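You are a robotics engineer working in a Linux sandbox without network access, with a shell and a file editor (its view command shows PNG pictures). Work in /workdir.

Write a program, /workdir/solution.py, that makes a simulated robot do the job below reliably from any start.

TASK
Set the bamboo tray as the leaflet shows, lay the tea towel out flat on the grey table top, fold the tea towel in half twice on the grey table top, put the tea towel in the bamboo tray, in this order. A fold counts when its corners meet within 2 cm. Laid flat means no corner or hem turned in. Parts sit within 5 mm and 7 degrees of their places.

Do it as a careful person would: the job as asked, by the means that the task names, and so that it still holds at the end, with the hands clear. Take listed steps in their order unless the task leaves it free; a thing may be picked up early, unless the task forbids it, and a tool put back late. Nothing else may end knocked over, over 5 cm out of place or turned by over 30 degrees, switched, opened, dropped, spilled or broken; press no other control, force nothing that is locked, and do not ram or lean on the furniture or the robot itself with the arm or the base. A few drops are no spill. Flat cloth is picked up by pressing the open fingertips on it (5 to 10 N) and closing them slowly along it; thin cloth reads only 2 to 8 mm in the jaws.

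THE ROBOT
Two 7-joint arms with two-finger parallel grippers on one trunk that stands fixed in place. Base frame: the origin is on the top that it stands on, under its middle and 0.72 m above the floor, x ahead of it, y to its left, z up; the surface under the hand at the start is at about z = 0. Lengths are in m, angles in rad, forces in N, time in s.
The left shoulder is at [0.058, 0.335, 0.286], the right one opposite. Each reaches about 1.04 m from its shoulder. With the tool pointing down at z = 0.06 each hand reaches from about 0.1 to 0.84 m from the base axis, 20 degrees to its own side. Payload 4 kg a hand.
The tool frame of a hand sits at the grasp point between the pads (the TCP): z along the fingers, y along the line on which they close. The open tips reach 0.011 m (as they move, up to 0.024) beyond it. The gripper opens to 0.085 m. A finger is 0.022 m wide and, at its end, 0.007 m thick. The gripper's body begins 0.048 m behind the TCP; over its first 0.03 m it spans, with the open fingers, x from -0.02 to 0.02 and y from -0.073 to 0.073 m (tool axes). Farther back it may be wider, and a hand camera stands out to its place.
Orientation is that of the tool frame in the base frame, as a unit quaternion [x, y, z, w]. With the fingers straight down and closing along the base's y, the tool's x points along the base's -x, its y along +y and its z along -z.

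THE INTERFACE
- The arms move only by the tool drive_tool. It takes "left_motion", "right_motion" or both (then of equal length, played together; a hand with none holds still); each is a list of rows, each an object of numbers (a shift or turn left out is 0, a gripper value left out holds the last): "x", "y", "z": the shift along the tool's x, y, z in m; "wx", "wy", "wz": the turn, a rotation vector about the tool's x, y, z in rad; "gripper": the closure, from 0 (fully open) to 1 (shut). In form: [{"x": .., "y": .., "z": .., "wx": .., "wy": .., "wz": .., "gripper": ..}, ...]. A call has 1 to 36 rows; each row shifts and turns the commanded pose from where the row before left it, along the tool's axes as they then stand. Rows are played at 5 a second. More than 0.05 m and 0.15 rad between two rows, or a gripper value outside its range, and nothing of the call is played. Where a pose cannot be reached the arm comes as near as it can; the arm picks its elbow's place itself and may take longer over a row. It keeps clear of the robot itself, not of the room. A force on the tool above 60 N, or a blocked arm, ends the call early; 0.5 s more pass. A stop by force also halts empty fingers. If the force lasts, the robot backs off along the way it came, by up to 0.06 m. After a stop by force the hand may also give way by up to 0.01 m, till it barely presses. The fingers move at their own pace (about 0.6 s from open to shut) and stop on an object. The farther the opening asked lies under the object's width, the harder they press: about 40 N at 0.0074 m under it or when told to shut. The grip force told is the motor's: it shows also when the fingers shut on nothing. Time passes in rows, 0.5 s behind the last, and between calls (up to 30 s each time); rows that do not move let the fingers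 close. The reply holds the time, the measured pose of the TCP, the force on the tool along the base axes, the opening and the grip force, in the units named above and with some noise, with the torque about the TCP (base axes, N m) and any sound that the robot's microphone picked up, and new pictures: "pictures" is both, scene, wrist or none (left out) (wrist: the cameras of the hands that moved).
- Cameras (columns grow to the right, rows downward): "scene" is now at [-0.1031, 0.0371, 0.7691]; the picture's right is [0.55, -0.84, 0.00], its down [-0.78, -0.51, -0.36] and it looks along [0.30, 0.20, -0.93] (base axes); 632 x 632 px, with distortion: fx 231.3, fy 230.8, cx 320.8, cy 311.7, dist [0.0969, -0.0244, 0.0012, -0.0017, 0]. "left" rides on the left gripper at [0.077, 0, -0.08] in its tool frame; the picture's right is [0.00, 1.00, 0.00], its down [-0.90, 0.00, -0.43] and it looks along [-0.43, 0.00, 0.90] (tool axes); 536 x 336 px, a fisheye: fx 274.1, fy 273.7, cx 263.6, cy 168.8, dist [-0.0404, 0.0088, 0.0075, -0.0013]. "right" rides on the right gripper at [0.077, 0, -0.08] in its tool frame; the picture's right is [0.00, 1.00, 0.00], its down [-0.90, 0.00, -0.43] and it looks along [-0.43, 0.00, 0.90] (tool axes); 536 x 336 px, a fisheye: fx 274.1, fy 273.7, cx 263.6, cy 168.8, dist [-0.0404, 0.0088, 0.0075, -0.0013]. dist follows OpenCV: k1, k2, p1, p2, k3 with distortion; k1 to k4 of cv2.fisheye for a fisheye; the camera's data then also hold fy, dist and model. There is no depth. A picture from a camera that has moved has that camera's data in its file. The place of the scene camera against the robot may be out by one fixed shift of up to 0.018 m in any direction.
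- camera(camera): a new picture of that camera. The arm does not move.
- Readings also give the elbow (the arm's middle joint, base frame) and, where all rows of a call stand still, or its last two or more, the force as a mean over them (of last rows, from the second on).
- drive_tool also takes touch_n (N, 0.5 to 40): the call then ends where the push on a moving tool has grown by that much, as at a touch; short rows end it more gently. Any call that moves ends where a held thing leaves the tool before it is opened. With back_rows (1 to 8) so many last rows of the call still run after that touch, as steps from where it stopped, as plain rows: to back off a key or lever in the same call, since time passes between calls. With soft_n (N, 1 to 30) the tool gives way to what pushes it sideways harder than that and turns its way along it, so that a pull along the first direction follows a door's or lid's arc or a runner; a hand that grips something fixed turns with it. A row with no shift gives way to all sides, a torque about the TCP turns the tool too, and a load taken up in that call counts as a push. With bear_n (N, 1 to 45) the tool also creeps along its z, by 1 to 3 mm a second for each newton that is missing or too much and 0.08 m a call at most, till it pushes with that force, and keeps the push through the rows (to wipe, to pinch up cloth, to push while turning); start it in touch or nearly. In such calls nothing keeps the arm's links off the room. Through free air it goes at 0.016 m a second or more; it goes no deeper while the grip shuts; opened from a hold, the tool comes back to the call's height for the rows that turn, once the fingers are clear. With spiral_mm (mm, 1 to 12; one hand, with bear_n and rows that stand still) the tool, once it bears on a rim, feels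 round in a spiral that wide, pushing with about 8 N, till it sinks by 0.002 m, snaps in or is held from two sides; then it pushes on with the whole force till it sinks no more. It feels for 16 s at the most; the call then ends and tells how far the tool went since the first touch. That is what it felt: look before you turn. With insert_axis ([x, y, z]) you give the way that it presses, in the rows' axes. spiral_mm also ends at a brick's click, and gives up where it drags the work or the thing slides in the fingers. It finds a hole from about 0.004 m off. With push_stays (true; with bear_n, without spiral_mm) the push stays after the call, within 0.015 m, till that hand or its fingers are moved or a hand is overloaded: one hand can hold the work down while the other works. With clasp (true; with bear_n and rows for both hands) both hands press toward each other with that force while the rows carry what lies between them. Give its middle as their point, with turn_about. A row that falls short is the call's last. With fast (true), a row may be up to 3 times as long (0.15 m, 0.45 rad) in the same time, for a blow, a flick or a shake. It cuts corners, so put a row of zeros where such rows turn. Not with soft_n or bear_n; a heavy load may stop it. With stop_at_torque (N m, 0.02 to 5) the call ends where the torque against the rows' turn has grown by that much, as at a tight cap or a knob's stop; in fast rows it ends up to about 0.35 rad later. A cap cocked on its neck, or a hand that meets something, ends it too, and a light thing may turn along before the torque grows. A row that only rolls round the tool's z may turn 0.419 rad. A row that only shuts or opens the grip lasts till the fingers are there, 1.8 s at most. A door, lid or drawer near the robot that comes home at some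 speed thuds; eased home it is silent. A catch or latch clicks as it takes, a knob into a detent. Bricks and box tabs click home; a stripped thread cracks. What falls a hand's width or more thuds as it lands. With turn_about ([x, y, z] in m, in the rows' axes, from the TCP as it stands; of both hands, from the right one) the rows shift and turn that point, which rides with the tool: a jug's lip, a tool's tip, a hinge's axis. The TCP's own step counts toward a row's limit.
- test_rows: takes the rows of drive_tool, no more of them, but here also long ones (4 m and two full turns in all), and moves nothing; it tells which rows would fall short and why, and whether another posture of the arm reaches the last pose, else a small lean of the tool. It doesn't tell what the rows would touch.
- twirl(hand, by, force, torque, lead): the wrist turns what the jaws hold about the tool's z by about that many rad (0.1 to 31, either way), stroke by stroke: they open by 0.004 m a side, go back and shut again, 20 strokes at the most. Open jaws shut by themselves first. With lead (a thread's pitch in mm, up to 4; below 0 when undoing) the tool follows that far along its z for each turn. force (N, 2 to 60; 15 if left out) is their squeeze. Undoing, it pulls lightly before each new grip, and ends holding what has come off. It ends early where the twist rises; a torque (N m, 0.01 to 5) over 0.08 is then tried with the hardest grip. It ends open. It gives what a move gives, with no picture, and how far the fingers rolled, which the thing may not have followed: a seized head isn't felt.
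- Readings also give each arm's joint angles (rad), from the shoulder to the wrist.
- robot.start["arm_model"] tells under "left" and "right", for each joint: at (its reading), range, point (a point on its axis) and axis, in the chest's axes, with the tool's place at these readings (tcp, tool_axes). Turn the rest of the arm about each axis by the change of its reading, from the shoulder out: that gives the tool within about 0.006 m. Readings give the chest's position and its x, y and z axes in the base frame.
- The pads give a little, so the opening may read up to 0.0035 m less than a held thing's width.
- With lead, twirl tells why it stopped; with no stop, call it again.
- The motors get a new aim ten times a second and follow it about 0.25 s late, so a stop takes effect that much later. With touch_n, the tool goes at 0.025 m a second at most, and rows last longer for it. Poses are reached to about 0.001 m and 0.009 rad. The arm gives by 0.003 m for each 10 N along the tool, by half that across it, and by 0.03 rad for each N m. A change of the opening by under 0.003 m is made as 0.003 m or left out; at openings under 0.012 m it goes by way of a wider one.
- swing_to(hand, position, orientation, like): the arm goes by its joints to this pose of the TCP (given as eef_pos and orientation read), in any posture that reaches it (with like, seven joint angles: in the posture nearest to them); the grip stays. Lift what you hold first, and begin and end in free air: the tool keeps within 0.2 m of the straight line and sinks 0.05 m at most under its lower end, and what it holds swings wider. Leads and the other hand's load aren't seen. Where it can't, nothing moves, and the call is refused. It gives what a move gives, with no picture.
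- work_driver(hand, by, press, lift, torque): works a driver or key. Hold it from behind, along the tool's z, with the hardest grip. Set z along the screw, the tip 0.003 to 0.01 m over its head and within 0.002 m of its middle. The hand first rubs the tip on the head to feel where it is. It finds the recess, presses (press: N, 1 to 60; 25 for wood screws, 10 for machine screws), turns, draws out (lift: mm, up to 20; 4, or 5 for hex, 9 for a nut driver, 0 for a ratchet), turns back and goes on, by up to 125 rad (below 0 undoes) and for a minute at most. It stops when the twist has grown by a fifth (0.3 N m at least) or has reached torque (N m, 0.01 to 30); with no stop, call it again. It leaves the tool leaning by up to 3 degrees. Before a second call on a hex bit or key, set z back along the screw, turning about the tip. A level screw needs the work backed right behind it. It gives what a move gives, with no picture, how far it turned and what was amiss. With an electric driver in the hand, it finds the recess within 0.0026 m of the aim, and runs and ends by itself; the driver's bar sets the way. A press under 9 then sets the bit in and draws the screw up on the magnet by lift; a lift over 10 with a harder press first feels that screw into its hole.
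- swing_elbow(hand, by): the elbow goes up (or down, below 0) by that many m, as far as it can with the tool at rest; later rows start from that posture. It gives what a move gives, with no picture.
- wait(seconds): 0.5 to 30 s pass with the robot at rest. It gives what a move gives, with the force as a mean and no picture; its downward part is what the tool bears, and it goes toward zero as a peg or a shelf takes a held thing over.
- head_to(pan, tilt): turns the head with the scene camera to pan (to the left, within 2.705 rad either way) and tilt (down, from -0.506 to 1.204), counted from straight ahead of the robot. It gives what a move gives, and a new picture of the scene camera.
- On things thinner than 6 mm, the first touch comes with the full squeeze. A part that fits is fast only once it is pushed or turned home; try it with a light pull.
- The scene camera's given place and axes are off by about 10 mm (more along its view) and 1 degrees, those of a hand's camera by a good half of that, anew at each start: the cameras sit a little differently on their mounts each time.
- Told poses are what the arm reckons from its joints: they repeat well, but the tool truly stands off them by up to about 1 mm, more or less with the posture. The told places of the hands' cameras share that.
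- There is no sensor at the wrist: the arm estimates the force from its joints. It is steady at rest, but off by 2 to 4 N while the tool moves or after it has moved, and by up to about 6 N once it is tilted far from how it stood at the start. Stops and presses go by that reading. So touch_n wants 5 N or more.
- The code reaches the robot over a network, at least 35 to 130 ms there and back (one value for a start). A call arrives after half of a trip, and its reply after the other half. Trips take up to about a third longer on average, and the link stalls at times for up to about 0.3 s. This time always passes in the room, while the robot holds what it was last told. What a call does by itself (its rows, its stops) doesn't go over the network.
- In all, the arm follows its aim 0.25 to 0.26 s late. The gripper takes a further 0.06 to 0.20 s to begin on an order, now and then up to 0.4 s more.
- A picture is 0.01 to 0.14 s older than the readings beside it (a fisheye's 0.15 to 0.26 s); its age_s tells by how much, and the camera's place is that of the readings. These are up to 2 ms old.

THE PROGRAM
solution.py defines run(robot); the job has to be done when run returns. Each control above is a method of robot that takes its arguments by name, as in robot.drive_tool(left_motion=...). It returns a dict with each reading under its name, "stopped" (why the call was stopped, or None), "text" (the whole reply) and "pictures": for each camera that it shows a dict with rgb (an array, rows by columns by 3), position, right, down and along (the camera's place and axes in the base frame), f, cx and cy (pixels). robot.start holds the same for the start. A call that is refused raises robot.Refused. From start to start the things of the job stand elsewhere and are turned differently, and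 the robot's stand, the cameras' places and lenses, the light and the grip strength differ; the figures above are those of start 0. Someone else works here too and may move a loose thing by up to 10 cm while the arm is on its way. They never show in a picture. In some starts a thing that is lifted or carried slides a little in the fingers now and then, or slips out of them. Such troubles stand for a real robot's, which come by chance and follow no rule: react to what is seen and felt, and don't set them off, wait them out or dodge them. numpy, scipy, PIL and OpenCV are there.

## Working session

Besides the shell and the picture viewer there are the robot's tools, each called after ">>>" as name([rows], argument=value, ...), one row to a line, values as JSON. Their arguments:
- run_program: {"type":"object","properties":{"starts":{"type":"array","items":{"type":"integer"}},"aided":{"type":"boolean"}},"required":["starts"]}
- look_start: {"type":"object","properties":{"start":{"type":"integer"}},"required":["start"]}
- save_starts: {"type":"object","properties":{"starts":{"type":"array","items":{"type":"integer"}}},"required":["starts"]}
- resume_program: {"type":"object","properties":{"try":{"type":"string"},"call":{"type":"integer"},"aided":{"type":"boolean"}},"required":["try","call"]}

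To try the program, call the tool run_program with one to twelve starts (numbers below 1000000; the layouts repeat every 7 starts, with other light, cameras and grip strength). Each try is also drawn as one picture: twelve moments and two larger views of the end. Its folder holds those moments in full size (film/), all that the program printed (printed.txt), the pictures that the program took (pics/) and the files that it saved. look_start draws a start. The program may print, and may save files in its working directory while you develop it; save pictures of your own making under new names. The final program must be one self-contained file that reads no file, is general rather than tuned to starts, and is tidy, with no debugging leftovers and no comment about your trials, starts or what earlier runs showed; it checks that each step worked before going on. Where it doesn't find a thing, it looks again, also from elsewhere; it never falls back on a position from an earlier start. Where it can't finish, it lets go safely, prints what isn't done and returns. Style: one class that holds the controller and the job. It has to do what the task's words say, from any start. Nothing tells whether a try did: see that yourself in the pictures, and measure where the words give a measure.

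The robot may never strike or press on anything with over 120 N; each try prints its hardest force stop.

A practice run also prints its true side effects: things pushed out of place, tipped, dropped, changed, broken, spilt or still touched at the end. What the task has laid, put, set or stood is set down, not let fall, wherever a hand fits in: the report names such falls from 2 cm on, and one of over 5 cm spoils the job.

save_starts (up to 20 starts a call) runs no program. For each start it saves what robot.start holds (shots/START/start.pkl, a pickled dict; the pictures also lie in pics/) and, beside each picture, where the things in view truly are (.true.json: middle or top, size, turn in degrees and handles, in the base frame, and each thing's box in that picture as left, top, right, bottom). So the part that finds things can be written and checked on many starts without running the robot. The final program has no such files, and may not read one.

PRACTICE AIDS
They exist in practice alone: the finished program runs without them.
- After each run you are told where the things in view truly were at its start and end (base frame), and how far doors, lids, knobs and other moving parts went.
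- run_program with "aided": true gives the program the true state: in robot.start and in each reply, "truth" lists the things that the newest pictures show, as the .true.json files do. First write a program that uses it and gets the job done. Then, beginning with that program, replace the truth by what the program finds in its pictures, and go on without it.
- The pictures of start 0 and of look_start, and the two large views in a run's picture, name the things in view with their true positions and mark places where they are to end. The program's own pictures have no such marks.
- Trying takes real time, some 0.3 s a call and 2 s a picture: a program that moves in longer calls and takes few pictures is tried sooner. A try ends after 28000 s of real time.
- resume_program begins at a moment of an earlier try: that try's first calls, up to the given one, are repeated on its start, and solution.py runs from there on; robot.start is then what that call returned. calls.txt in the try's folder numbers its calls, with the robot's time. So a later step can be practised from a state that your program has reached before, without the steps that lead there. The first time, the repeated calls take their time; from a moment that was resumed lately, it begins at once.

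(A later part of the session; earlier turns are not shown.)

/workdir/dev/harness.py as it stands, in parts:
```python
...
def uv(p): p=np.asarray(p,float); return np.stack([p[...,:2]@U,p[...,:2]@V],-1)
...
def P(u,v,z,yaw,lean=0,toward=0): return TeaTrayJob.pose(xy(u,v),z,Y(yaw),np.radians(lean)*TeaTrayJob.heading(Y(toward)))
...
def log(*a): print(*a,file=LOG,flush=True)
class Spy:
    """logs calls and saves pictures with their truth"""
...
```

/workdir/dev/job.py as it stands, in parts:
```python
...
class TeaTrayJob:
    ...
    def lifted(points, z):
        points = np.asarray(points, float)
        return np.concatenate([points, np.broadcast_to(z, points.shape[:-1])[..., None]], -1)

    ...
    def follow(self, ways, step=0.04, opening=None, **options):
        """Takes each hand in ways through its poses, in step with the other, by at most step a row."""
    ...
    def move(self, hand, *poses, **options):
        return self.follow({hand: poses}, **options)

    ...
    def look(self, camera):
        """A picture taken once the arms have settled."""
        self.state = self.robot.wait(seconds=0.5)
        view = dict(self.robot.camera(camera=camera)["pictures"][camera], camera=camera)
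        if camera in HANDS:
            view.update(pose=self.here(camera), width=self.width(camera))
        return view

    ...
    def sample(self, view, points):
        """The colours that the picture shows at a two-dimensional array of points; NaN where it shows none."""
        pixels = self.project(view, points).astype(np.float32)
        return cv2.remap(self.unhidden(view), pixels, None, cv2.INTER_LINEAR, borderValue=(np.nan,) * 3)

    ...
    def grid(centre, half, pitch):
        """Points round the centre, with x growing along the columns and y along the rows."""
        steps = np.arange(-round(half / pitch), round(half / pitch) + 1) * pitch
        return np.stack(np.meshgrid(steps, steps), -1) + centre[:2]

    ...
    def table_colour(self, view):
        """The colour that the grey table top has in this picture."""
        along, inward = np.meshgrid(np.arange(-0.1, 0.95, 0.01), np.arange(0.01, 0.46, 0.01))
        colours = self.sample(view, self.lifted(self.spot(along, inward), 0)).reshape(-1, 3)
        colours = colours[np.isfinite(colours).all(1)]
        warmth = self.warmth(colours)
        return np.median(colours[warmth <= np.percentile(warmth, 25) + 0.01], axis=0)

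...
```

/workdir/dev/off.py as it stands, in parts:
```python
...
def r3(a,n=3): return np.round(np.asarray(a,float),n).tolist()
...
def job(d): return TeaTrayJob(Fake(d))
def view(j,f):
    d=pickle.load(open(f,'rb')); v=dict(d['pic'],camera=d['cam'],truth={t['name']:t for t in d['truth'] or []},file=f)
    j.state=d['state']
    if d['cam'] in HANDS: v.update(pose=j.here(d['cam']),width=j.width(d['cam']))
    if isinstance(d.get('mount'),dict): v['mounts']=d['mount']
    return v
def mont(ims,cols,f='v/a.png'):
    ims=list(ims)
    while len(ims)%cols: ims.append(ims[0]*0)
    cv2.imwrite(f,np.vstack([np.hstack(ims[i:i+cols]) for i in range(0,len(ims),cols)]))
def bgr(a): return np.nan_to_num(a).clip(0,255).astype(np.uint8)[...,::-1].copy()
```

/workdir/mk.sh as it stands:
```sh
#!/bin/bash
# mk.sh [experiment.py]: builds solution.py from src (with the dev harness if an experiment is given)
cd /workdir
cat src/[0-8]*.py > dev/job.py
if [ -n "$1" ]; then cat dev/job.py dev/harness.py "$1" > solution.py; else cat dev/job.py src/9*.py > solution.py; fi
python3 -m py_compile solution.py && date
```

```bash
cd /workdir && cat dev/harness.py dev/off.py dev/show.sh dev/notes.sh dev/e22.py
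```

```text
import pickle, time
U=np.array([1,1])/2**.5; V=np.array([-1,1])/2**.5
def uv(p): p=np.asarray(p,float); return np.stack([p[...,:2]@U,p[...,:2]@V],-1)
def uvz(p): p=np.asarray(p,float); return np.concatenate([uv(p),p[...,2:3]],-1)
def xy(u,v): return u*U+v*V
def Y(a): return np.radians(a+45)
def P(u,v,z,yaw,lean=0,toward=0): return TeaTrayJob.pose(xy(u,v),z,Y(yaw),np.radians(lean)*TeaTrayJob.heading(Y(toward)))
def r3(a,n=3): return np.round(np.asarray(a,float),n).tolist()
LOG=open('log.txt','w')
def log(*a): print(*a,file=LOG,flush=True)
class Spy:
    """logs calls and saves pictures with their truth"""
    def __init__(s,robot):
        s._r=robot; s.Refused=robot.Refused; s.n=0; s.truth={t['name']:t for t in robot.start.get('truth',[])}; s.last=robot.start
        s.start=dict(robot.start); s.start.setdefault('arm_model',ARM); s.job=None; s.t0=time.time()
        pickle.dump(s.start,open('start.pkl','wb'))
    def __getattr__(s,name):
        f=getattr(s._r,name)
        def g(**k):
            s.n+=1
            try: r=f(**k)
            except s.Refused as e: log(s.n,name,'REFUSED',e); raise
            if r.get('pictures'):
                s.truth={t['name']:t for t in r.get('truth',[])}
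                for c,pic in r['pictures'].items():
                    pickle.dump(dict(pic=pic,cam=c,truth=r.get('truth'),state={k:v for k,v in s.last.items() if k not in('pictures','truth','arm_model','text')},mount={k:v.copy() for k,v in s.job.mounts.items()},edge=s.job.edge,tray=s.job.tray),open(f'p{s.n:04d}_{c}.pkl','wb'))
                t=s.truth.get('tea towel')
                log(s.n,name,k.get('camera'),*(['towel',r3(uvz(t['own_corners'])),t['lies_open'],t['top_z']] if t and s.towel else []))
            if 'left_eef_pos' in r and name!='test_rows':
                s.last=r
                hs=[h for h in HANDS if h+'_motion' in k or k.get('hand')==h]
                if name!='camera':
                  log(s.n,name,'t%.0f/%.0f'%(r['time_s'],time.time()-s.t0),{a:b for a,b in k.items() if 'motion' not in a and a not in('position','orientation','like','hand')} or '',
                    *[f"{h[0]}{r3(uvz(r[h+'_eef_pos']),4)} w{r[h+'_width']} F{r[h+'_wrist_force']} q{r3(r[h+'_joint angles'],1)}" for h in hs],(r['stopped'] or '')[:150],
                    *[l[:140] for l in r['text'].split('\n') if ('sound' in l or 'short' in l or 'heard' in l or 'spiral' in l)])
            return r
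        return g
    towel=False
ARM={'left': {'at': [-0.3831, 0.41539, 0.44942, 1.47061, -0.18186, 1.29748, -2.29197], 'range': [[-3.05433, 3.05433], [-2.19911, 2.19911], [-3.05433, 3.05433], [0.03491, 2.53073], [-3.05433, 3.05433], [-2.04204, 2.04204], [-3.05433, 3.05433]], 'point': [[0.06, 0.33, -0.1283], [0.058, 0.335, 0.0], [0.1343, 0.3726, 0.1925], [0.2176, 0.4, 0.3839], [0.3547, 0.5462, 0.3265], [0.4223, 0.6226, 0.2979], [0.4222, 0.6226, 0.1304]], 'axis': [[0.0, 0.0, -1.0], [-0.3738, 0.9275, 0.0], [0.3743, 0.1508, 0.915], [-0.7054, 0.6868, 0.1753], [0.6364, 0.7226, -0.2701], [-0.7502, 0.6612, 0.0013], [-0.0011, 0.0007, -1.0]], 'slides': [False, False, False, False, False, False, False], 'tcp': [0.4221, 0.6227, -0.0116], 'tool_axes': [[-1.0, 0.0012, 0.0011], [0.0012, 1.0, 0.0007], [-0.0011, 0.0007, -1.0]]}, 'right': {'at': [0.89989, 0.48293, 0.01361, 1.36886, -0.00628, 1.2877, 2.25531], 'range': [[-3.05433, 3.05433], [-2.19911, 2.19911], [-3.05433, 3.05433], [0.03491, 2.53073], [-3.05433, 3.05433], [-2.04204, 2.04204], [-3.05433, 3.05433]], 'point': [[0.06, -0.33, -0.1283], [0.0642, -0.3333, 0.0], [0.1299, -0.2608, 0.1864], [0.1857, -0.1803, 0.3726], [0.3075, -0.0211, 0.3148], [0.3717, 0.0578, 0.2855], [0.3718, 0.0582, 0.118]], 'axis': [[0.0, 0.0, 1.0], [-0.7832, 0.6217, 0.0], [-0.2887, -0.3637, -0.8857], [-0.7757, 0.6311, -0.0063], [-0.6078, -0.7442, 0.2772], [-0.7746, 0.6325, -0.0003], [-0.0017, -0.0016, 1.0]], 'slides': [False, False, False, False, False, False, False], 'tcp': [0.3721, 0.0584, -0.024], 'tool_axes': [[-1.0, 0.0002, -0.0017], [0.0002, 1.0, 0.0016], [0.0017, 0.0016, -1.0]]}}
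def tw(r,cam='scene'):
    r.towel=True; r.camera(camera=cam); t=r.truth.get('tea towel')
    return None if t is None else np.array(t['own_corners'])
def look(j,h):
    j.robot.towel=True; j.state=j.robot.wait(seconds=0.5); j.robot.camera(camera=h)
def pinch(j,ps,op=0.04,force=7):
    j.follow({h:[np.r_[p[:2],0.07,p[3:]],np.r_[p[:2],0.034,p[3:]]] for h,p in ps.items()},opening=op)
    for h,p in ps.items():
        j.move(h,np.r_[p[:2],0.01,p[3:]],step=0.004,touch_n=5)
        j.drive({h:[dict(gripper=float(g)) for g in np.linspace(j.closure(op),1,6)[1:]]+[{}]},bear_n=force)
def cp(j,h,c,i,k,m,along=0.02,inw=0.015,flip=False):
    """pinch pose at corner i, hem toward k, other hem toward m"""
    a=c[k,:2]-c[i,:2]; a/=np.linalg.norm(a); b=np.array([-a[1],a[0]]); b*=np.sign(b@(c[m,:2]-c[i,:2]))
    yaw=j.bearing(a if a@U>0 else -a)
    return j.reachable(h,j.pose(c[i,:2]+along*a+inw*b,0.025,yaw))
def hp(j,h,corner,a,body,along=0.02,inw=0.013,pref=0):
    """pinch pose: corner, hem direction a, a point on the body side"""
    a=a[:2]/np.linalg.norm(a[:2]); b=np.array([-a[1],a[0]]); b*=np.sign(b@(body[:2]-corner[:2]))
    yaw=j.bearing(a)+(np.pi if h=='left' else 0)*0+pref
    return j.reachable(h,j.pose(corner[:2]+along*a+inw*b,0.025,yaw))
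def lay(j,drop,vend,uc=0.305,travel=None):
    L,R=HANDS; r=j.robot; a,b=j.here(L),j.here(R); d=a[:2]-b[:2]; span=np.linalg.norm(d); rot=j.wrap(Y(0)-j.bearing(d))
    yl,yr=a[3]+rot,b[3]+rot; v0=vend-(travel or drop+0.06)
    def at(v,z,span): return {L:j.reachable(L,j.pose(xy(uc+span/2,v),z,yl)),R:j.reachable(R,j.pose(xy(uc-span/2,v),z,yr))}
    def go(ps,**k): return j.follow({h:[p[h] for p in ps] for h in HANDS},**k)
    go([{L:j.raised(a,0.08),R:j.raised(b,0.08)},at(v0,drop+0.04,span-0.01)])
    go([at(v0,drop+0.04,span+0.1)],step=0.002,touch_n=5)
    span=np.linalg.norm(j.here(L)[:2]-j.here(R)[:2])-0.006; log('span',span); tw(r)
    go([at(v0+0.03,drop+0.01,span),at(v0+0.3*(vend-v0),0.85*drop,span),at(v0+0.7*(vend-v0),0.4*drop,span),at(vend,0.034,span)],step=0.03)
    tw(r); j.set_opening([L,R],0.04)
    j.follow({L:[j.raised(j.here(L),0.06),P(0.55,-0.08,0.25,0)],R:[j.raised(j.here(R),0.06),P(0.3,-0.13,0.3,0)]},opening=0.085)
    look(j,R); return tw(r)
def pinch2(j,ps,op=0.024,force=8):
    j.follow({h:[np.r_[p[:2],0.07,p[3:]],np.r_[p[:2],0.036,p[3:]]] for h,p in ps.items()},opening=op)
    j.follow({h:[np.r_[p[:2],0.029,p[3:]]] for h,p in ps.items()},step=0.004,touch_n=5)
    j.drive({h:[{},{},{}]+[dict(gripper=float(g)) for g in np.linspace(j.closure(op),1,5)[1:]]+[{}] for h in ps},bear_n=force)
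    if min(j.width(h) for h in ps)<0.0006: raise SystemExit('missed')
def tc(j,h):
    look(j,h); return np.array(j.robot.truth['tea towel']['own_corners'])
def fold(j,ends,H,lean,zend=0.034):
    S={h:j.here(h) for h in ends}; ways={}
    for h,e in ends.items():
        s=S[h]; d=e-s[:2]; n=d/np.linalg.norm(d)
        ways[h]=[j.reachable(h,j.pose(s[:2]+d*t,zend+H*z,s[3],-n*np.radians(lean)*k)) for t,z,k in [(0.1,0.25,0),(0.3,0.8,0),(0.5,1,0.3),(0.75,0.75,0.7),(0.93,0.3,1),(1,0,1)]]
    j.follow(ways,step=0.02); tw(j.robot)
    j.set_opening(list(ends),0.025,2)
    j.follow({h:[j.here(h)+np.r_[-0.045*j.tool_axes(j.here(h))[:,2],0,0,0]] for h in ends},step=0.02)
def lay3(j,drop,end,way,travel):
    """lays along table yaw `way`, the hands' middle ending at end (u,v)"""
    L,R=HANDS; r=j.robot; a,b=j.here(L),j.here(R); d=a[:2]-b[:2]; span=np.linalg.norm(d)
    n=j.heading(Y(way)); t=j.heading(Y(90 if way==0 else 0)); rot=j.wrap(j.bearing(t)-j.bearing(d)); yl,yr=a[3]+rot,b[3]+rot; e=xy(*end)
    def at(k,z,span): c=e-n*travel*(1-k); return {L:j.reachable(L,j.pose(c+t*span/2,z,yl)),R:j.reachable(R,j.pose(c-t*span/2,z,yr))}
    def go(ps,**k): return j.follow({h:[p[h] for p in ps] for h in HANDS},**k)
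    go([{L:j.raised(a,0.08),R:j.raised(b,0.08)},at(0.4,drop+0.04,span-0.01),at(0,drop+0.04,span-0.01)])
    go([at(0,drop+0.04,span+0.1)],step=0.002,touch_n=5)
    span=np.linalg.norm(j.here(L)[:2]-j.here(R)[:2])-0.006; log('span',span); tw(r)
    go([at(0.1,drop+0.01,span),at(0.3,0.85*drop,span),at(0.5,0.63*drop,span),at(0.7,0.4*drop,span),at(1,0.034,span)],step=0.03)
    j.set_opening([L,R],0.04)
    j.follow({h:[j.raised(j.here(h),0.08)] for h in HANDS})
    return tw(r)
import sys,glob,pickle,time,numpy as np,cv2
sys.path.insert(0,'/workdir/dev')
from job import *
from geo import uv,top
U=np.array([1,1])/2**.5; V=np.array([-1,1])/2**.5
def xy(u,v): return u*U+v*V
def r3(a,n=3): return np.round(np.asarray(a,float),n).tolist()
class Fake:
    def __init__(s,d): s.start=pickle.load(open(d+'/start.pkl','rb'))
def job(d): return TeaTrayJob(Fake(d))
def view(j,f):
    d=pickle.load(open(f,'rb')); v=dict(d['pic'],camera=d['cam'],truth={t['name']:t for t in d['truth'] or []},file=f)
    j.state=d['state']
    if d['cam'] in HANDS: v.update(pose=j.here(d['cam']),width=j.width(d['cam']))
    if isinstance(d.get('mount'),dict): v['mounts']=d['mount']
    return v
def mont(ims,cols,f='v/a.png'):
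    ims=list(ims)
    while len(ims)%cols: ims.append(ims[0]*0)
    cv2.imwrite(f,np.vstack([np.hstack(ims[i:i+cols]) for i in range(0,len(ims),cols)]))
def bgr(a): return np.nan_to_num(a).clip(0,255).astype(np.uint8)[...,::-1].copy()
#!/bin/bash
# show.sh cols scale [dir]: log + montage of the newest run's own pictures
cd /workdir; R=${3:-$(ls -d runs/*|tail -1)}; date; echo $R
grep -v " wait " $R/log.txt | sed 's/drive_tool//; s/stopped in row \([0-9]*\) (\([a-z]*\) hand): the force on the tool.*/touch\1/' | sed "s, q\[[^]]*\],,g" | cut -c1-260
python3 - "$R" $1 $2 <<'PY'
import sys,glob,pickle,cv2,numpy as np
R,cols,sc=sys.argv[1],int(sys.argv[2]),float(sys.argv[3]); ims=[]
for f in sorted(glob.glob(R+'/p0*.pkl')):
    d=pickle.load(open(f,'rb')); im=d['pic']['rgb'][...,::-1]
    if d['cam']=='scene': im=cv2.resize(im[175:385,190:525],(536,336),interpolation=cv2.INTER_CUBIC)
    im=cv2.resize(im,None,fx=sc,fy=sc,interpolation=cv2.INTER_AREA); cv2.putText(im,f.split('/')[-1][:-4],(4,14),0,0.5,(0,255,255),1); ims.append(im)
while len(ims)%cols: ims.append(ims[0]*0)
cv2.imwrite('v/a.png',np.vstack([np.hstack(ims[i:i+cols]) for i in range(0,len(ims),cols)]))
PY
#!/bin/bash
# notes.sh run [pattern]
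cd /workdir; date; for d in runs/$1_start*; do echo "== $d"; grep -E "${2:-NOTE|REFUSED|reach}" $d/log.txt | sed 's/NOTE //; s, q\[[^]]*\],,g; s/drive_tool//' | cut -c1-200 | tr '\n' ';' | tr -d ','; echo; done
def run(robot):
    r=Spy(robot); j=r.job=TeaTrayJob(r); L='left'; R='right'
    j.survey(); j.set_tray(); j.clear_table()
    j.move(R,j.over(0.02,-0.08,0.3,-45))
    j.look_at(L,j.lifted(xy(0.89,0.06),0),0.25,Y(90)); j.look_at(L,j.lifted(xy(0.89,0.06),0),0.25,Y(0)); j.look_at(L,j.lifted(xy(0.95,0.17),0),0.14,Y(60))
```

```bash
cd /workdir && ls runs | tr '\n' ' '; echo; for r in runs/02[3-9]_start5; do echo $r $(ls $r/*.pkl | xargs -n1 basename | tr '\n' ' '); done; cat dev/geo.py | head -60; cat dev/e16.py dev/e17.py dev/e20.py
```

```text
002_start1 003_start0 004_start0 005_start3 005_start5 006_start0 006_start1 006_start2 006_start3 006_start4 006_start5 006_start6 007_start12 007_start2 007_start4 007_start6 008_start4 008_start5 009_start5 010_start5 011_start5 012_start5 013_start5 014_start5 015_start5 016_start5 017_start5 018_start5 019_start5 020_start5 021_start5 022_start5 023_start5 024_start5 025_start5 026_start5 027_start5 028_start5 029_start5 030_start10 030_start11 030_start2 030_start4 030_start8 030_start9 031_start11 031_start4 031_start5 032_start10 032_start11 032_start4 032_start8 
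runs/023_start5 p0008_right.pkl p0013_right.pkl p0019_right.pkl p0024_right.pkl p0030_right.pkl p0035_right.pkl p0041_right.pkl p0046_right.pkl p0052_right.pkl p0057_right.pkl start.pkl
runs/024_start5 p0001_scene.pkl p0007_scene.pkl p0011_scene.pkl start.pkl
runs/025_start5 p0001_scene.pkl p0005_scene.pkl p0007_scene.pkl start.pkl
runs/026_start5 p0004_right.pkl p0011_right.pkl p0014_right.pkl p0018_right.pkl p0021_right.pkl p0026_right.pkl start.pkl
runs/027_start5 p0002_right.pkl p0009_right.pkl p0012_right.pkl p0016_right.pkl p0018_scene.pkl p0021_right.pkl p0022_scene.pkl p0024_scene.pkl p0027_right.pkl p0028_scene.pkl p0033_right.pkl start.pkl
runs/028_start5 p0003_right.pkl p0005_scene.pkl p0008_right.pkl p0009_scene.pkl p0014_right.pkl start.pkl
runs/029_start5 p0008_right.pkl p0011_right.pkl p0015_right.pkl p0018_right.pkl p0020_scene.pkl p0023_right.pkl p0024_scene.pkl p0029_right.pkl start.pkl
import numpy as np, cv2, pickle, json
from scipy.spatial.transform import Rotation as Rot
def project(pic,P):
    P=np.asarray(P,float)
    d=P-np.asarray(pic['position'])
    x=d@np.asarray(pic['right']); y=d@np.asarray(pic['down']); z=d@np.asarray(pic['along'])
    k=pic['dist']
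    if pic['model']=='fisheye':
        r=np.hypot(x,y)+1e-12; t=np.arctan2(r,z); t2=t*t
        td=t*(1+t2*(k[0]+t2*(k[1]+t2*(k[2]+t2*k[3]))))
        a,b=x/r*td,y/r*td; bad=t>1.25
    else:
        bad=z<0.01; z=np.where(bad,1,z)
        a,b=x/z,y/z; r2=a*a+b*b; bad|=r2>3.5
        g=1+k[0]*r2+k[1]*r2*r2+k[4]*r2**3
        a,b=a*g+2*k[2]*a*b+k[3]*(r2+2*a*a), b*g+k[2]*(r2+2*b*b)+2*k[3]*a*b
    u=pic['f']*a+pic['cx']; v=pic['fy']*b+pic['cy']
    return np.stack([np.where(bad,-99,u),np.where(bad,-99,v)],-1)
U=np.array([1,1,0])/2**.5; V=np.array([-1,1,0])/2**.5
def uv(p): p=np.asarray(p,float); return np.stack([p[...,:2]@U[:2],p[...,:2]@V[:2]],-1)
def xy(u,v,z=0): return u*U+v*V+np.array([0,0,z])
def top(pic,u0,u1,v0,v1,res,z=0):
    us=np.arange(u0,u1,res); vs=np.arange(v1,v0,-res)
    uu,vv=np.meshgrid(us,vs)
    P=uu[...,None]*U+vv[...,None]*V; P[...,2]=z
    m=project(pic,P).astype(np.float32)
    return cv2.remap(pic['rgb'],m[...,0],m[...,1],cv2.INTER_CUBIC)
def load(f):
    pic=json.load(open(f[:-4]+'.json')); pic['rgb']=cv2.imread(f)[...,::-1].copy(); return pic
def fk(m,q,chest=np.array([0,0,0.2859])):
    R=np.eye(3); t=np.zeros(3); pts=[]; axs=[]
    for p,a,q0,qq in zip(m['point'],m['axis'],m['at'],q):
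        p=np.array(p);a=np.array(a)/np.linalg.norm(a)
        pts.append(R@p+t+chest); axs.append(R@a)
        r=Rot.from_rotvec(a*(qq-q0)).as_matrix()
        t=R@(p-r@p)+t; R=R@r
    return R@np.array(m['tcp'])+t+chest, R@np.array(m['tool_axes']).T, np.array(pts), np.array(axs)
def run(robot):
    r=Spy(robot); j=r.job=TeaTrayJob(r); L='left'; R='right'
    c=tw(r)
    pinch2(j,{R:hp(j,R,c[0],c[3]-c[0],c[1],0.018,0.014),L:hp(j,L,c[3],c[0]-c[3],c[1],0.018,0.014)},0.036)
    c=tw(r)
    fold(j,{L:c[2,:2]-0.018*V+0.02*U,R:c[1,:2]+0.018*V+0.02*U},0.105,18)
    j.follow({L:[P(0.3,-0.08,0.2,-90),P(0.65,0.0,0.25,-90)],R:[P(0.3,-0.3,0.2,0)]},opening=0.085); j.move(R,P(0.28,-0.2,0.25,-90)); c=tc(j,R)
    m=uv((c[1]+c[0])/2); u=m[0]+0.062
    j.move(R,P(u,m[1]+0.06,0.04,-90)); j.move(R,P(u,m[1]+0.06,0.0,-90),step=0.004,touch_n=5); j.drive({R:[{},{}]},bear_n=4)
    j.move(R,P(u,-0.3575-0.026+0.06,j.here(R)[2],-90),step=0.008,bear_n=4)
    j.move(R,j.raised(j.here(R),0.05),P(u,-0.35,0.15,-90)); c=tc(j,R)
    j.move(R,P(u,-0.46,0.1,0,45,90),P(u-0.01,-0.43,0.012,0,78,90),opening=0.045); tc(j,R)
    j.move(R,P(u-0.01,-0.386,0.007,0,78,90),step=0.015); j.set_opening([R],0,3); c=tc(j,R)
    e=uv((c[2]+c[3])/2)[1]-0.024
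    j.move(R,*[P(u-0.01,v,z,0,l,90) for v,z,l in[(-0.37,0.05,60),(-0.31,0.13,40),(-0.19,0.18,15),(-0.09,0.14,0),(e-0.02,0.075,0),(e,0.036,0)]],step=0.02); tc(j,R)
    j.set_opening([R],0.04,2); j.move(R,j.raised(j.here(R),0.05),step=0.02)
    j.move(R,P(u,-0.1,0.18,-90),opening=0.085); tc(j,R)
def run(robot):
    r=Spy(robot); j=r.job=TeaTrayJob(r); L='left'; R='right'
    j.follow({L:[P(0.3,-0.08,0.2,-90),P(0.65,0.0,0.25,-90)],R:[P(0.3,-0.3,0.2,0),P(0.3,-0.25,0.22,-45)]},opening=0.085); j.move(R,P(0.28,-0.2,0.25,-90)); c=tc(j,R)
    m=uv((c[1]+c[0])/2); u=m[0]+0.062
    j.move(R,P(u,m[1]+0.06,0.04,-90)); j.move(R,P(u,m[1]+0.06,0.0,-90),step=0.004,touch_n=5); j.drive({R:[{},{}]},bear_n=4)
    j.move(R,P(u,-0.3575-0.026+0.06,j.here(R)[2],-90),step=0.008,bear_n=4)
    j.move(R,j.raised(j.here(R),0.05),P(u,-0.35,0.15,-90)); c=tc(j,R)
    j.move(R,P(u,-0.46,0.1,0,45,90),P(u-0.01,-0.43,0.012,0,78,90),opening=0.045); tc(j,R)
    j.move(R,P(u-0.01,-0.386,0.007,0,78,90),step=0.015); j.set_opening([R],0,3); c=tc(j,R)
    e=uv((c[2]+c[3])/2)[1]-0.024
    j.move(R,*[P(u-0.01,v,z,0,l,90) for v,z,l in[(-0.37,0.05,60),(-0.31,0.13,40),(-0.19,0.18,15),(-0.09,0.14,0),(e-0.02,0.075,0),(e,0.036,0)]],step=0.02); tc(j,R)
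    j.set_opening([R],0.04,2); j.move(R,j.raised(j.here(R),0.05),step=0.02)
    j.move(R,P(u,-0.1,0.18,-90),opening=0.085); tc(j,R)
def run(robot):
    r=Spy(robot); j=r.job=TeaTrayJob(r); L='left'; R='right'
    u=0.27; v=-0.09
    j.move(R,P(u,v,0.05,-90)); j.move(R,P(u,v,0.0,-90),step=0.004,touch_n=5); j.drive({R:[{},{}]},bear_n=4); z=j.here(R)[2]
    j.move(R,P(u,v-0.09,z,0),P(u,v-0.18,z,90),P(u,-0.3835+0.072,z,90),step=0.02,bear_n=4)
    j.move(R,j.raised(j.here(R),0.05),P(u,-0.3,0.17,0)); c=tc(j,R)
    j.move(R,P(u,-0.46,0.1,0,45,90),P(u,-0.44,0.012,0,78,90),opening=0.065); tc(j,R)
    j.move(R,P(u,-0.386,0.006,0,78,90),step=0.015); j.set_opening([R],0,3); c=tc(j,R)
    j.move(R,P(u,-0.37,0.08,0,70,90),P(u,-0.3,0.19,0,65,90),P(0.45,-0.24,0.23,-45,65,45),P(0.77,-0.185,0.23,-90,65,0),step=0.04); tc(j,R)
    j.move(R,P(0.76,-0.185,0.175,-90,65,0),P(0.70,-0.185,0.16,-90,65,0),P(0.62,-0.185,0.105,-90,62,0),step=0.02); tw(r)
    j.move(R,P(0.59,-0.185,0.07,-90,55,0),P(0.565,-0.185,0.04,-90,45,0),step=0.02); tc(j,R);tw(r)
    j.set_opening([R],0.025,2)
    j.move(R,j.here(R)+np.r_[-0.05*j.tool_axes(j.here(R))[:,2],0,0,0],step=0.02)
    j.move(R,P(0.5,-0.2,0.18,-90,25,0),opening=0.085); tc(j,R)
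```

```bash
cd /workdir && cat > dev/t8.py <<'E'
import sys; sys.path.insert(0,'dev')
from off import *
j=job('runs/032_start4')
ims=[]
for f in sys.argv[1:]:
    v=view(j,f)
    if 'mounts' in v: j.mounts=v['mounts']
    else: j.mounts={c:np.zeros(6) for c in j.mounts}
    t=v['truth'].get('tea towel')
    c=np.array(t['own_corners']); m=uv(c).mean(0); print(f,r3(uv(c)),t['lies_open'])
    g=j.grid(m,0.24,0.001)[::-1]
    im=bgr(j.sample(v,j.lifted(g[...,:1]*U+g[...,1:]*V,0.002)))
    for k,p in enumerate(uv(c)):
        q=(int((p[0]-m[0]+0.24)*1000),int((m[1]+0.24-p[1])*1000)); cv2.circle(im,q,2,(0,255,0),-1); cv2.putText(im,str(k),q,0,0.5,(0,255,0),1)
    ims.append(im)
mont(ims,3)
E
python3 dev/t8.py runs/023_start5/p0008_right.pkl runs/023_start5/p0057_right.pkl $(ls runs/020_start5/p*right.pkl | tail -4); for r in runs/01[2-9]_start5 runs/02[0-2]_start5; do echo $r $(ls $r/p0*.pkl | xargs -n1 basename | sed 's/.pkl//' | tr '\n' ' '); done
```

```text
runs/023_start5/p0008_right.pkl [[0.162, -0.008], [0.155, -0.028], [0.451, -0.014], [0.441, -0.021]] 0.43
runs/023_start5/p0057_right.pkl [[0.206, 0.045], [0.183, 0.021], [0.387, -0.019], [0.352, -0.024]] 0.4
runs/012_start5 p0009_right p0010_scene p0015_right p0017_scene p0019_scene p0023_right p0024_scene
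runs/013_start5 p0004_left p0005_scene p0010_left p0013_scene p0015_scene p0019_right p0021_left p0022_scene
runs/014_start5 p0003_left p0005_right p0006_scene p0014_left p0016_right p0019_scene p0021_scene p0025_right p0027_left p0028_scene
runs/015_start5 p0003_right p0004_scene p0010_scene p0014_left p0020_scene p0022_scene p0025_right
runs/016_start5 p0003_right p0004_scene p0009_right p0014_scene p0016_scene p0020_right p0021_scene
runs/017_start5 p0001_scene p0010_scene p0012_scene p0016_right p0017_scene
runs/018_start5 p0004_right p0008_right p0011_right p0016_right p0020_right p0023_right p0028_right p0032_right p0035_right p0040_right p0044_right p0047_right p0052_right
runs/019_start5 p0004_scene p0012_left p0014_scene p0019_right p0020_scene p0027_right p0030_right p0035_right p0038_right
runs/020_start5 p0009_scene
runs/021_start5 p0001_scene p0006_scene p0010_scene p0015_scene p0019_scene p0024_scene p0028_scene p0033_scene p0037_scene p0042_scene p0046_scene p0051_scene p0055_scene p0060_scene p0064_scene p0069_scene p0073_scene p0078_scene p0082_scene p0085_right
runs/022_start5 p0001_scene p0006_scene p0008_scene p0013_right p0020_right p0022_scene p0027_right p0030_rightls: cannot access 'runs/020_start5/p*right.pkl': No such file or directory
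```

View /workdir/v/a.png

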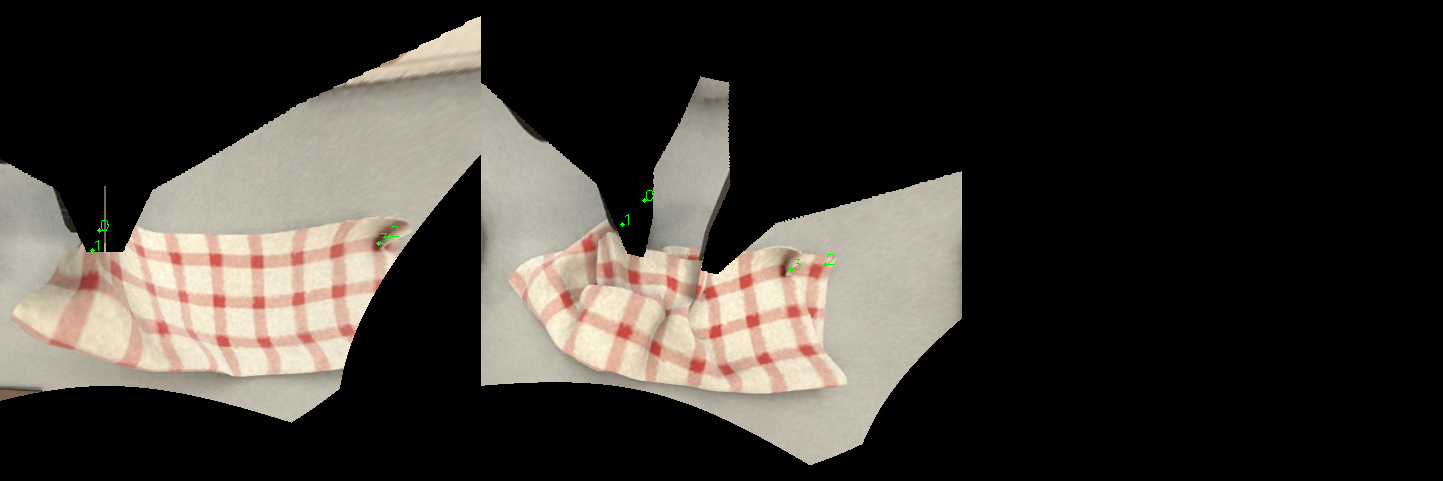

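```bash
cd /workdir && python3 dev/t8.py runs/015_start5/p0003_right.pkl runs/015_start5/p0025_right.pkl runs/016_start5/p0020_right.pkl runs/017_start5/p0016_right.pkl runs/013_start5/p0019_right.pkl runs/019_start5/p0019_right.pkl
```

```text
runs/015_start5/p0003_right.pkl [[0.841, -0.075], [0.96, -0.095], [0.975, 0.186], [0.829, 0.199]] 0.43
runs/015_start5/p0025_right.pkl [[0.231, -0.205], [0.226, -0.193], [0.47, 0.036], [0.383, -0.158]] 0.39
runs/016_start5/p0020_right.pkl [[0.163, -0.107], [0.281, -0.206], [0.429, 0.037], [0.218, 0.019]] 0.46
runs/017_start5/p0016_right.pkl [[0.147, -0.239], [0.117, -0.006], [0.194, -0.26], [0.112, -0.177]] 0.28
runs/013_start5/p0019_right.pkl [[0.139, -0.253], [0.163, -0.104], [0.462, -0.008], [0.468, -0.272]] 0.79
runs/019_start5/p0019_right.pkl [[0.146, -0.13], [0.214, 0.074], [0.486, -0.14], [0.496, -0.151]] 0.61
```

View /workdir/v/a.png

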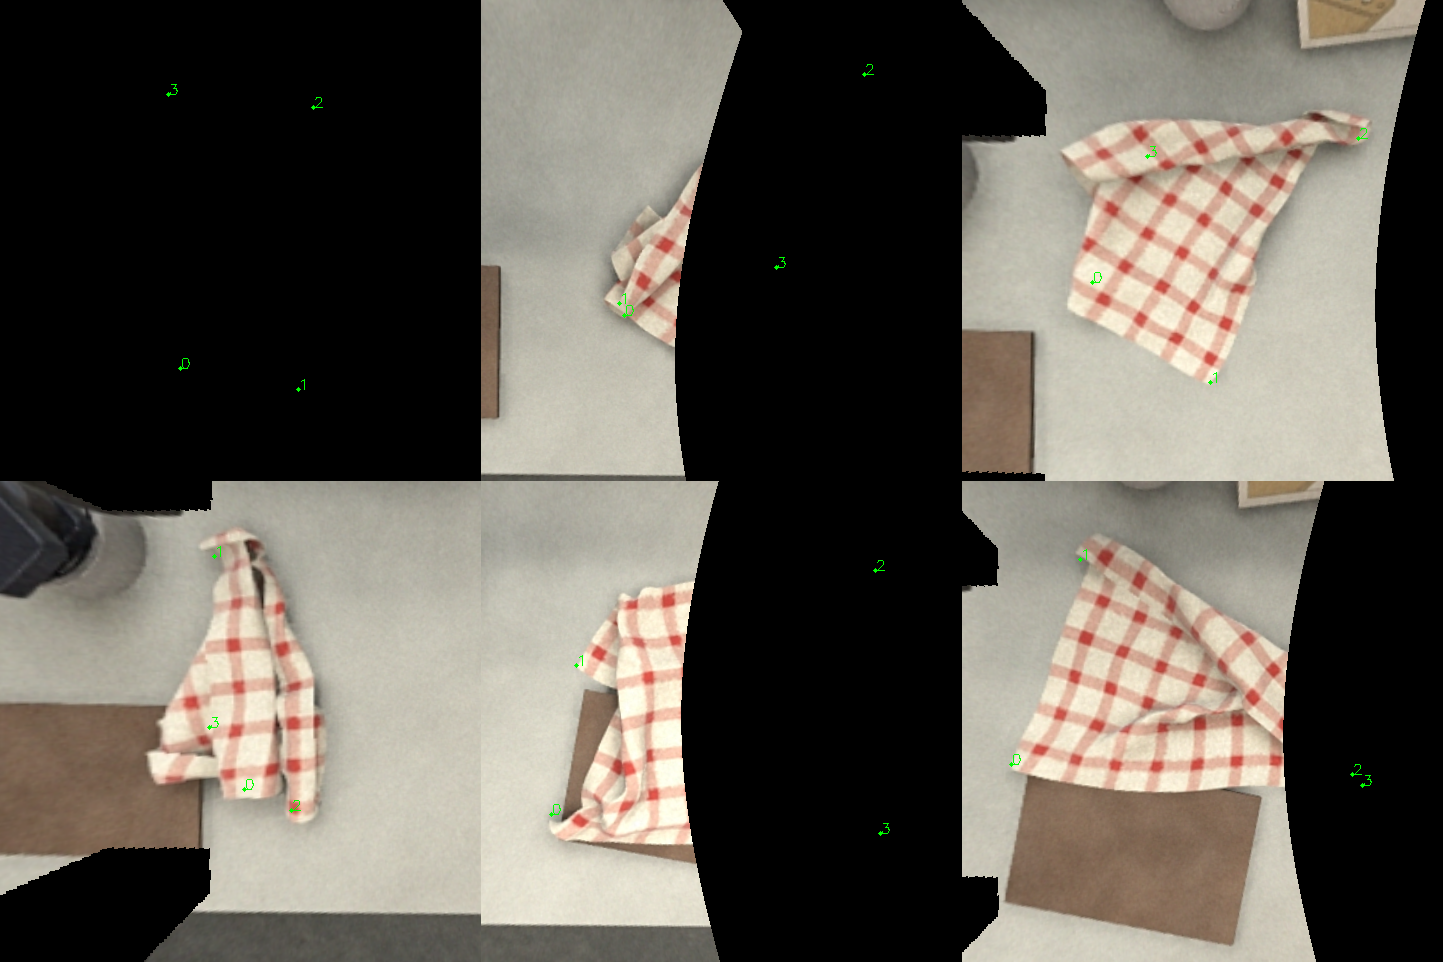

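```bash
cd /workdir && cat > dev/t9.py <<'E'
import sys; sys.path.insert(0,'dev')
from off import *
j=job('runs/032_start4')
ims=[];ims2=[]
for f in sys.argv[1:]:
    v=view(j,f)
    if 'mounts' in v: j.mounts=v['mounts']
    else: j.mounts={c:np.zeros(6) for c in j.mounts}
    j.edge=np.array([np.pi/4,-0.3575])
    t=v['truth'].get('tea towel')
    c=np.array(t['own_corners']); m=uv(c).mean(0); print(f,r3(uv(c)),r3(c[:,2]),t['lies_open'],t['top_z'],j.table_colour(v))
    g=j.grid(m,0.2,0.001)[::-1]
    col=j.sample(v,j.lifted(g[...,:1]*U+g[...,1:]*V,0.003))
    im=bgr(col)
    L=np.log((col+10)/(j.table_colour(v)+10))
    red=cv2.GaussianBlur(L@np.float32([1,-2.5,1.5]),(0,0),1.5)
    ims2.append(cv2.applyColorMap((np.nan_to_num(red)*400+60).clip(0,255).astype(np.uint8),cv2.COLORMAP_TURBO))
    for k,p in enumerate(uv(c)):
        q=(int((p[0]-m[0]+0.2)*1000),int((m[1]+0.2-p[1])*1000)); cv2.circle(im,q,2,(0,255,0),-1); cv2.putText(im,str(k),q,0,0.5,(0,255,0),1)
    ims.append(im)
mont(ims+ims2,len(ims))
E
python3 dev/t9.py $(ls runs/032_start4/p0*left.pkl | tail -3 | head -2) $(ls runs/032_start11/p0*left.pkl | tail -3 | head -1) runs/019_start5/p0019_right.pkl
```

```text
runs/032_start4/p0182_left.pkl [[0.841, -0.075], [0.96, -0.095], [0.975, 0.186], [0.829, 0.199]] [0.001, 0.001, 0.001, 0.001] 0.43 0.054 [100.59424  103.46875   98.671875]
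runs/032_start4/p0185_left.pkl [[0.841, -0.075], [0.96, -0.095], [0.975, 0.186], [0.829, 0.199]] [0.001, 0.001, 0.001, 0.001] 0.43 0.054 [ 97.96875 101.       96.     ]
runs/032_start11/p0249_left.pkl [[0.841, -0.075], [0.96, -0.095], [0.975, 0.186], [0.829, 0.199]] [0.001, 0.001, 0.001, 0.001] 0.43 0.054 [151.98828 159.86523 165.01562]
runs/019_start5/p0019_right.pkl [[0.146, -0.13], [0.214, 0.074], [0.486, -0.14], [0.496, -0.151]] [0.001, 0.014, 0.011, 0.001] 0.61 0.032 [188.0039  184.83887 171.25732]
```

View /workdir/v/a.png

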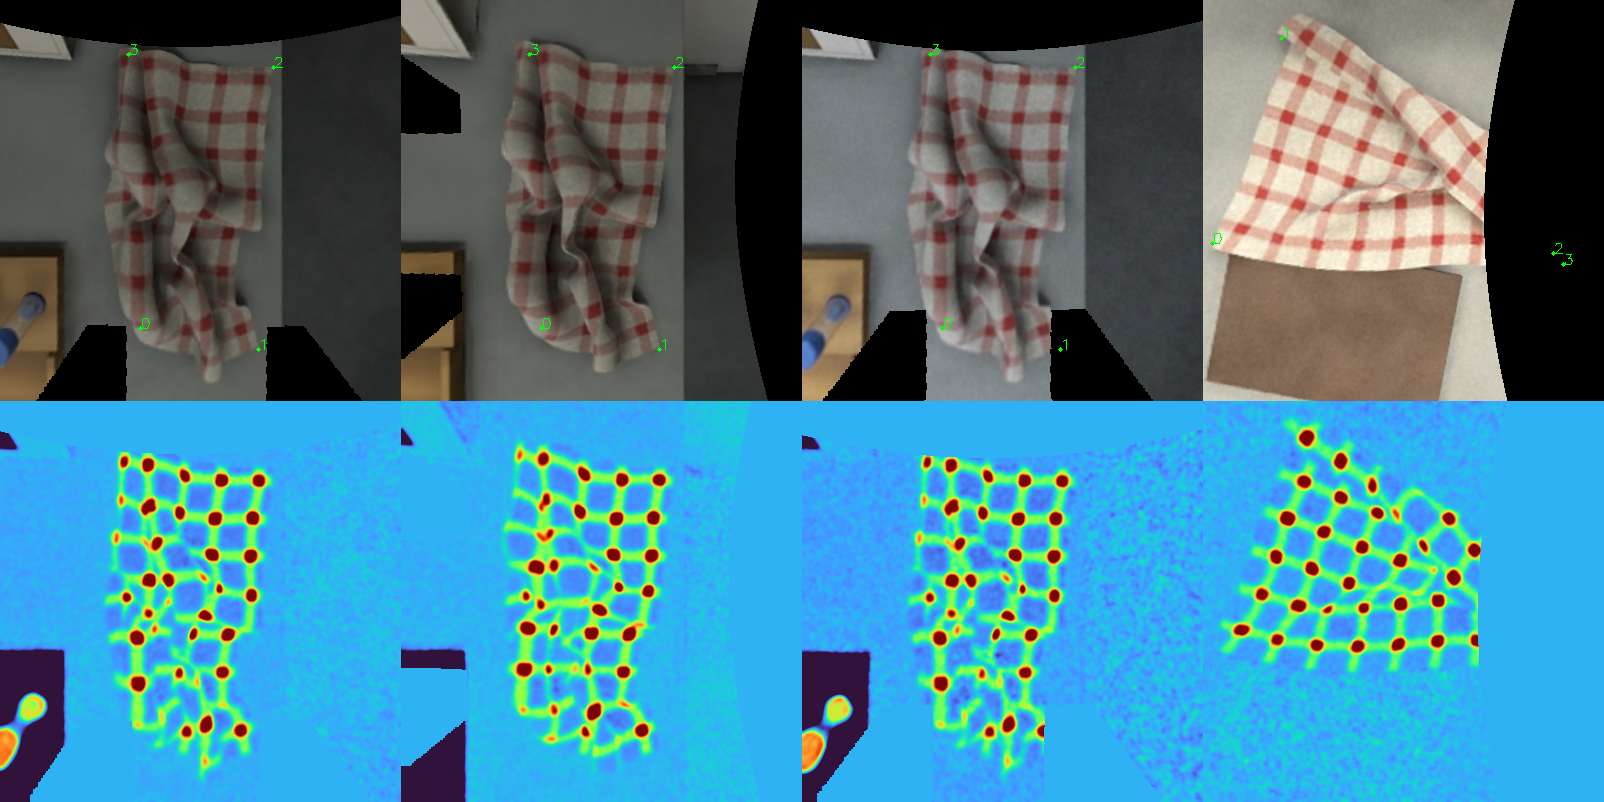

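```bash
cd /workdir && cat > dev/e23.py <<'E'
def run(robot):
    r=Spy(robot); j=r.job=TeaTrayJob(r); L='left'; R='right'
    j.edge=np.array([np.pi/4,-0.3575])
    j.follow({L:[P(0.65,0.0,0.3,0)],R:[P(0.3,-0.2,0.25,0)]},opening=0.085)
    for u,v,z,y in [(0.28,-0.15,0.3,0),(0.3,-0.15,0.22,0),(0.3,-0.17,0.3,-90)]:
        j.move(R,P(u,v,z,y)); look(j,R)
E
./mk.sh dev/e23.py
```

```text
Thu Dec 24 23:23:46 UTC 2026
```

>>> resume_program(try="024_start5", call=280, aided=true)

```text
start 5: the program ran to its end; ended at 424 s after 10 calls; force stops 0; side effects: none; picture: runs/033_start5/film.png
truly, at the start (base frame, m): brewing cup middle [0.388, 0.118, 0.037], turned 35.0 degrees; steel infuser middle [0.258, 0.025, 0.032], turned 35.0 degrees; china lid middle [0.379, 0.01, 0.021], turned 35.0 degrees; tasting bowl middle [0.306, -0.042, 0.027], turned 35.0 degrees; sample jar middle [0.446, 0.054, 0.032], turned 35.0 degrees; sand timer middle [0.32, 0.075, 0.042], turned 35.0 degrees; tea towel middle [0.588, 0.655, 0.017], its own corners [[0.648, 0.542, 0.001], [0.746, 0.611, 0.001], [0.558, 0.821, 0.001], [0.446, 0.727, 0.001]], 43% lying open; grey table top top [0.235, 0.289, 0.0], turned -135.0 degrees; bamboo tray top [0.589, 0.309, 0.006], turned 45.0 degrees; tasting leaflet middle [0.223, 0.575, 0.133], turned 53.0 degrees; short parts board middle [0.346, 0.039, 0.003], turned 35.0 degrees; bamboo tray middle [0.56, 0.338, 0.012], turned 45.0 degrees
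truly, at the end (base frame, m): brewing cup middle [0.427, 0.368, 0.037], turned 82.0 degrees; steel infuser middle [0.428, 0.367, 0.052], turned 77.0 degrees; china lid middle [0.427, 0.367, 0.086], turned 82.0 degrees; tasting bowl middle [0.477, 0.426, 0.032], turned -7.0 degrees; sample jar middle [0.527, 0.473, 0.032], turned 80.0 degrees; sand timer middle [0.564, 0.511, 0.042], turned 37.0 degrees; tea towel middle [0.34, 0.115, 0.002], its own corners [[0.566, 0.083, 0.002], [0.368, -0.109, 0.001], [0.126, 0.151, 0.014], [0.313, 0.326, 0.002]], 99% lying open; grey table top top [0.235, 0.289, 0.0], turned -135.0 degrees; bamboo tray top [0.603, 0.327, 0.006], turned 46.0 degrees; bamboo tray middle [0.573, 0.356, 0.012], turned 46.0 degrees; tasting leaflet middle [0.223, 0.575, 0.133], turned 53.0 degrees; short parts board middle [0.162, -0.173, 0.003], turned 43.0 degrees
```

```bash
cd /workdir && sed -i 's/g=j.grid(m,0.2,0.001)/H=float(__import__("os").environ.get("H",0.2)); g=j.grid(m,H,0.001)/; s/m\[0\]+0.2)/m[0]+H)/; s/m\[1\]+0.2-/m[1]+H-/' dev/t9.py && H=0.22 python3 dev/t9.py runs/033_start5/p0*.pkl
```

```text
runs/033_start5/p0004_right.pkl [[0.459, -0.342], [0.183, -0.337], [0.196, 0.018], [0.452, 0.009]] [0.002, 0.001, 0.014, 0.002] 0.99 0.018 [176.6709  173.67285 160.64355]
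runs/033_start5/p0007_right.pkl [[0.459, -0.342], [0.183, -0.337], [0.196, 0.018], [0.452, 0.009]] [0.002, 0.001, 0.014, 0.002] 0.99 0.018 [192.3125  190.05664 175.67969]
runs/033_start5/p0010_right.pkl [[0.459, -0.342], [0.183, -0.337], [0.196, 0.018], [0.452, 0.009]] [0.002, 0.001, 0.014, 0.002] 0.99 0.018 [180.5     177.21094 163.83496]
```

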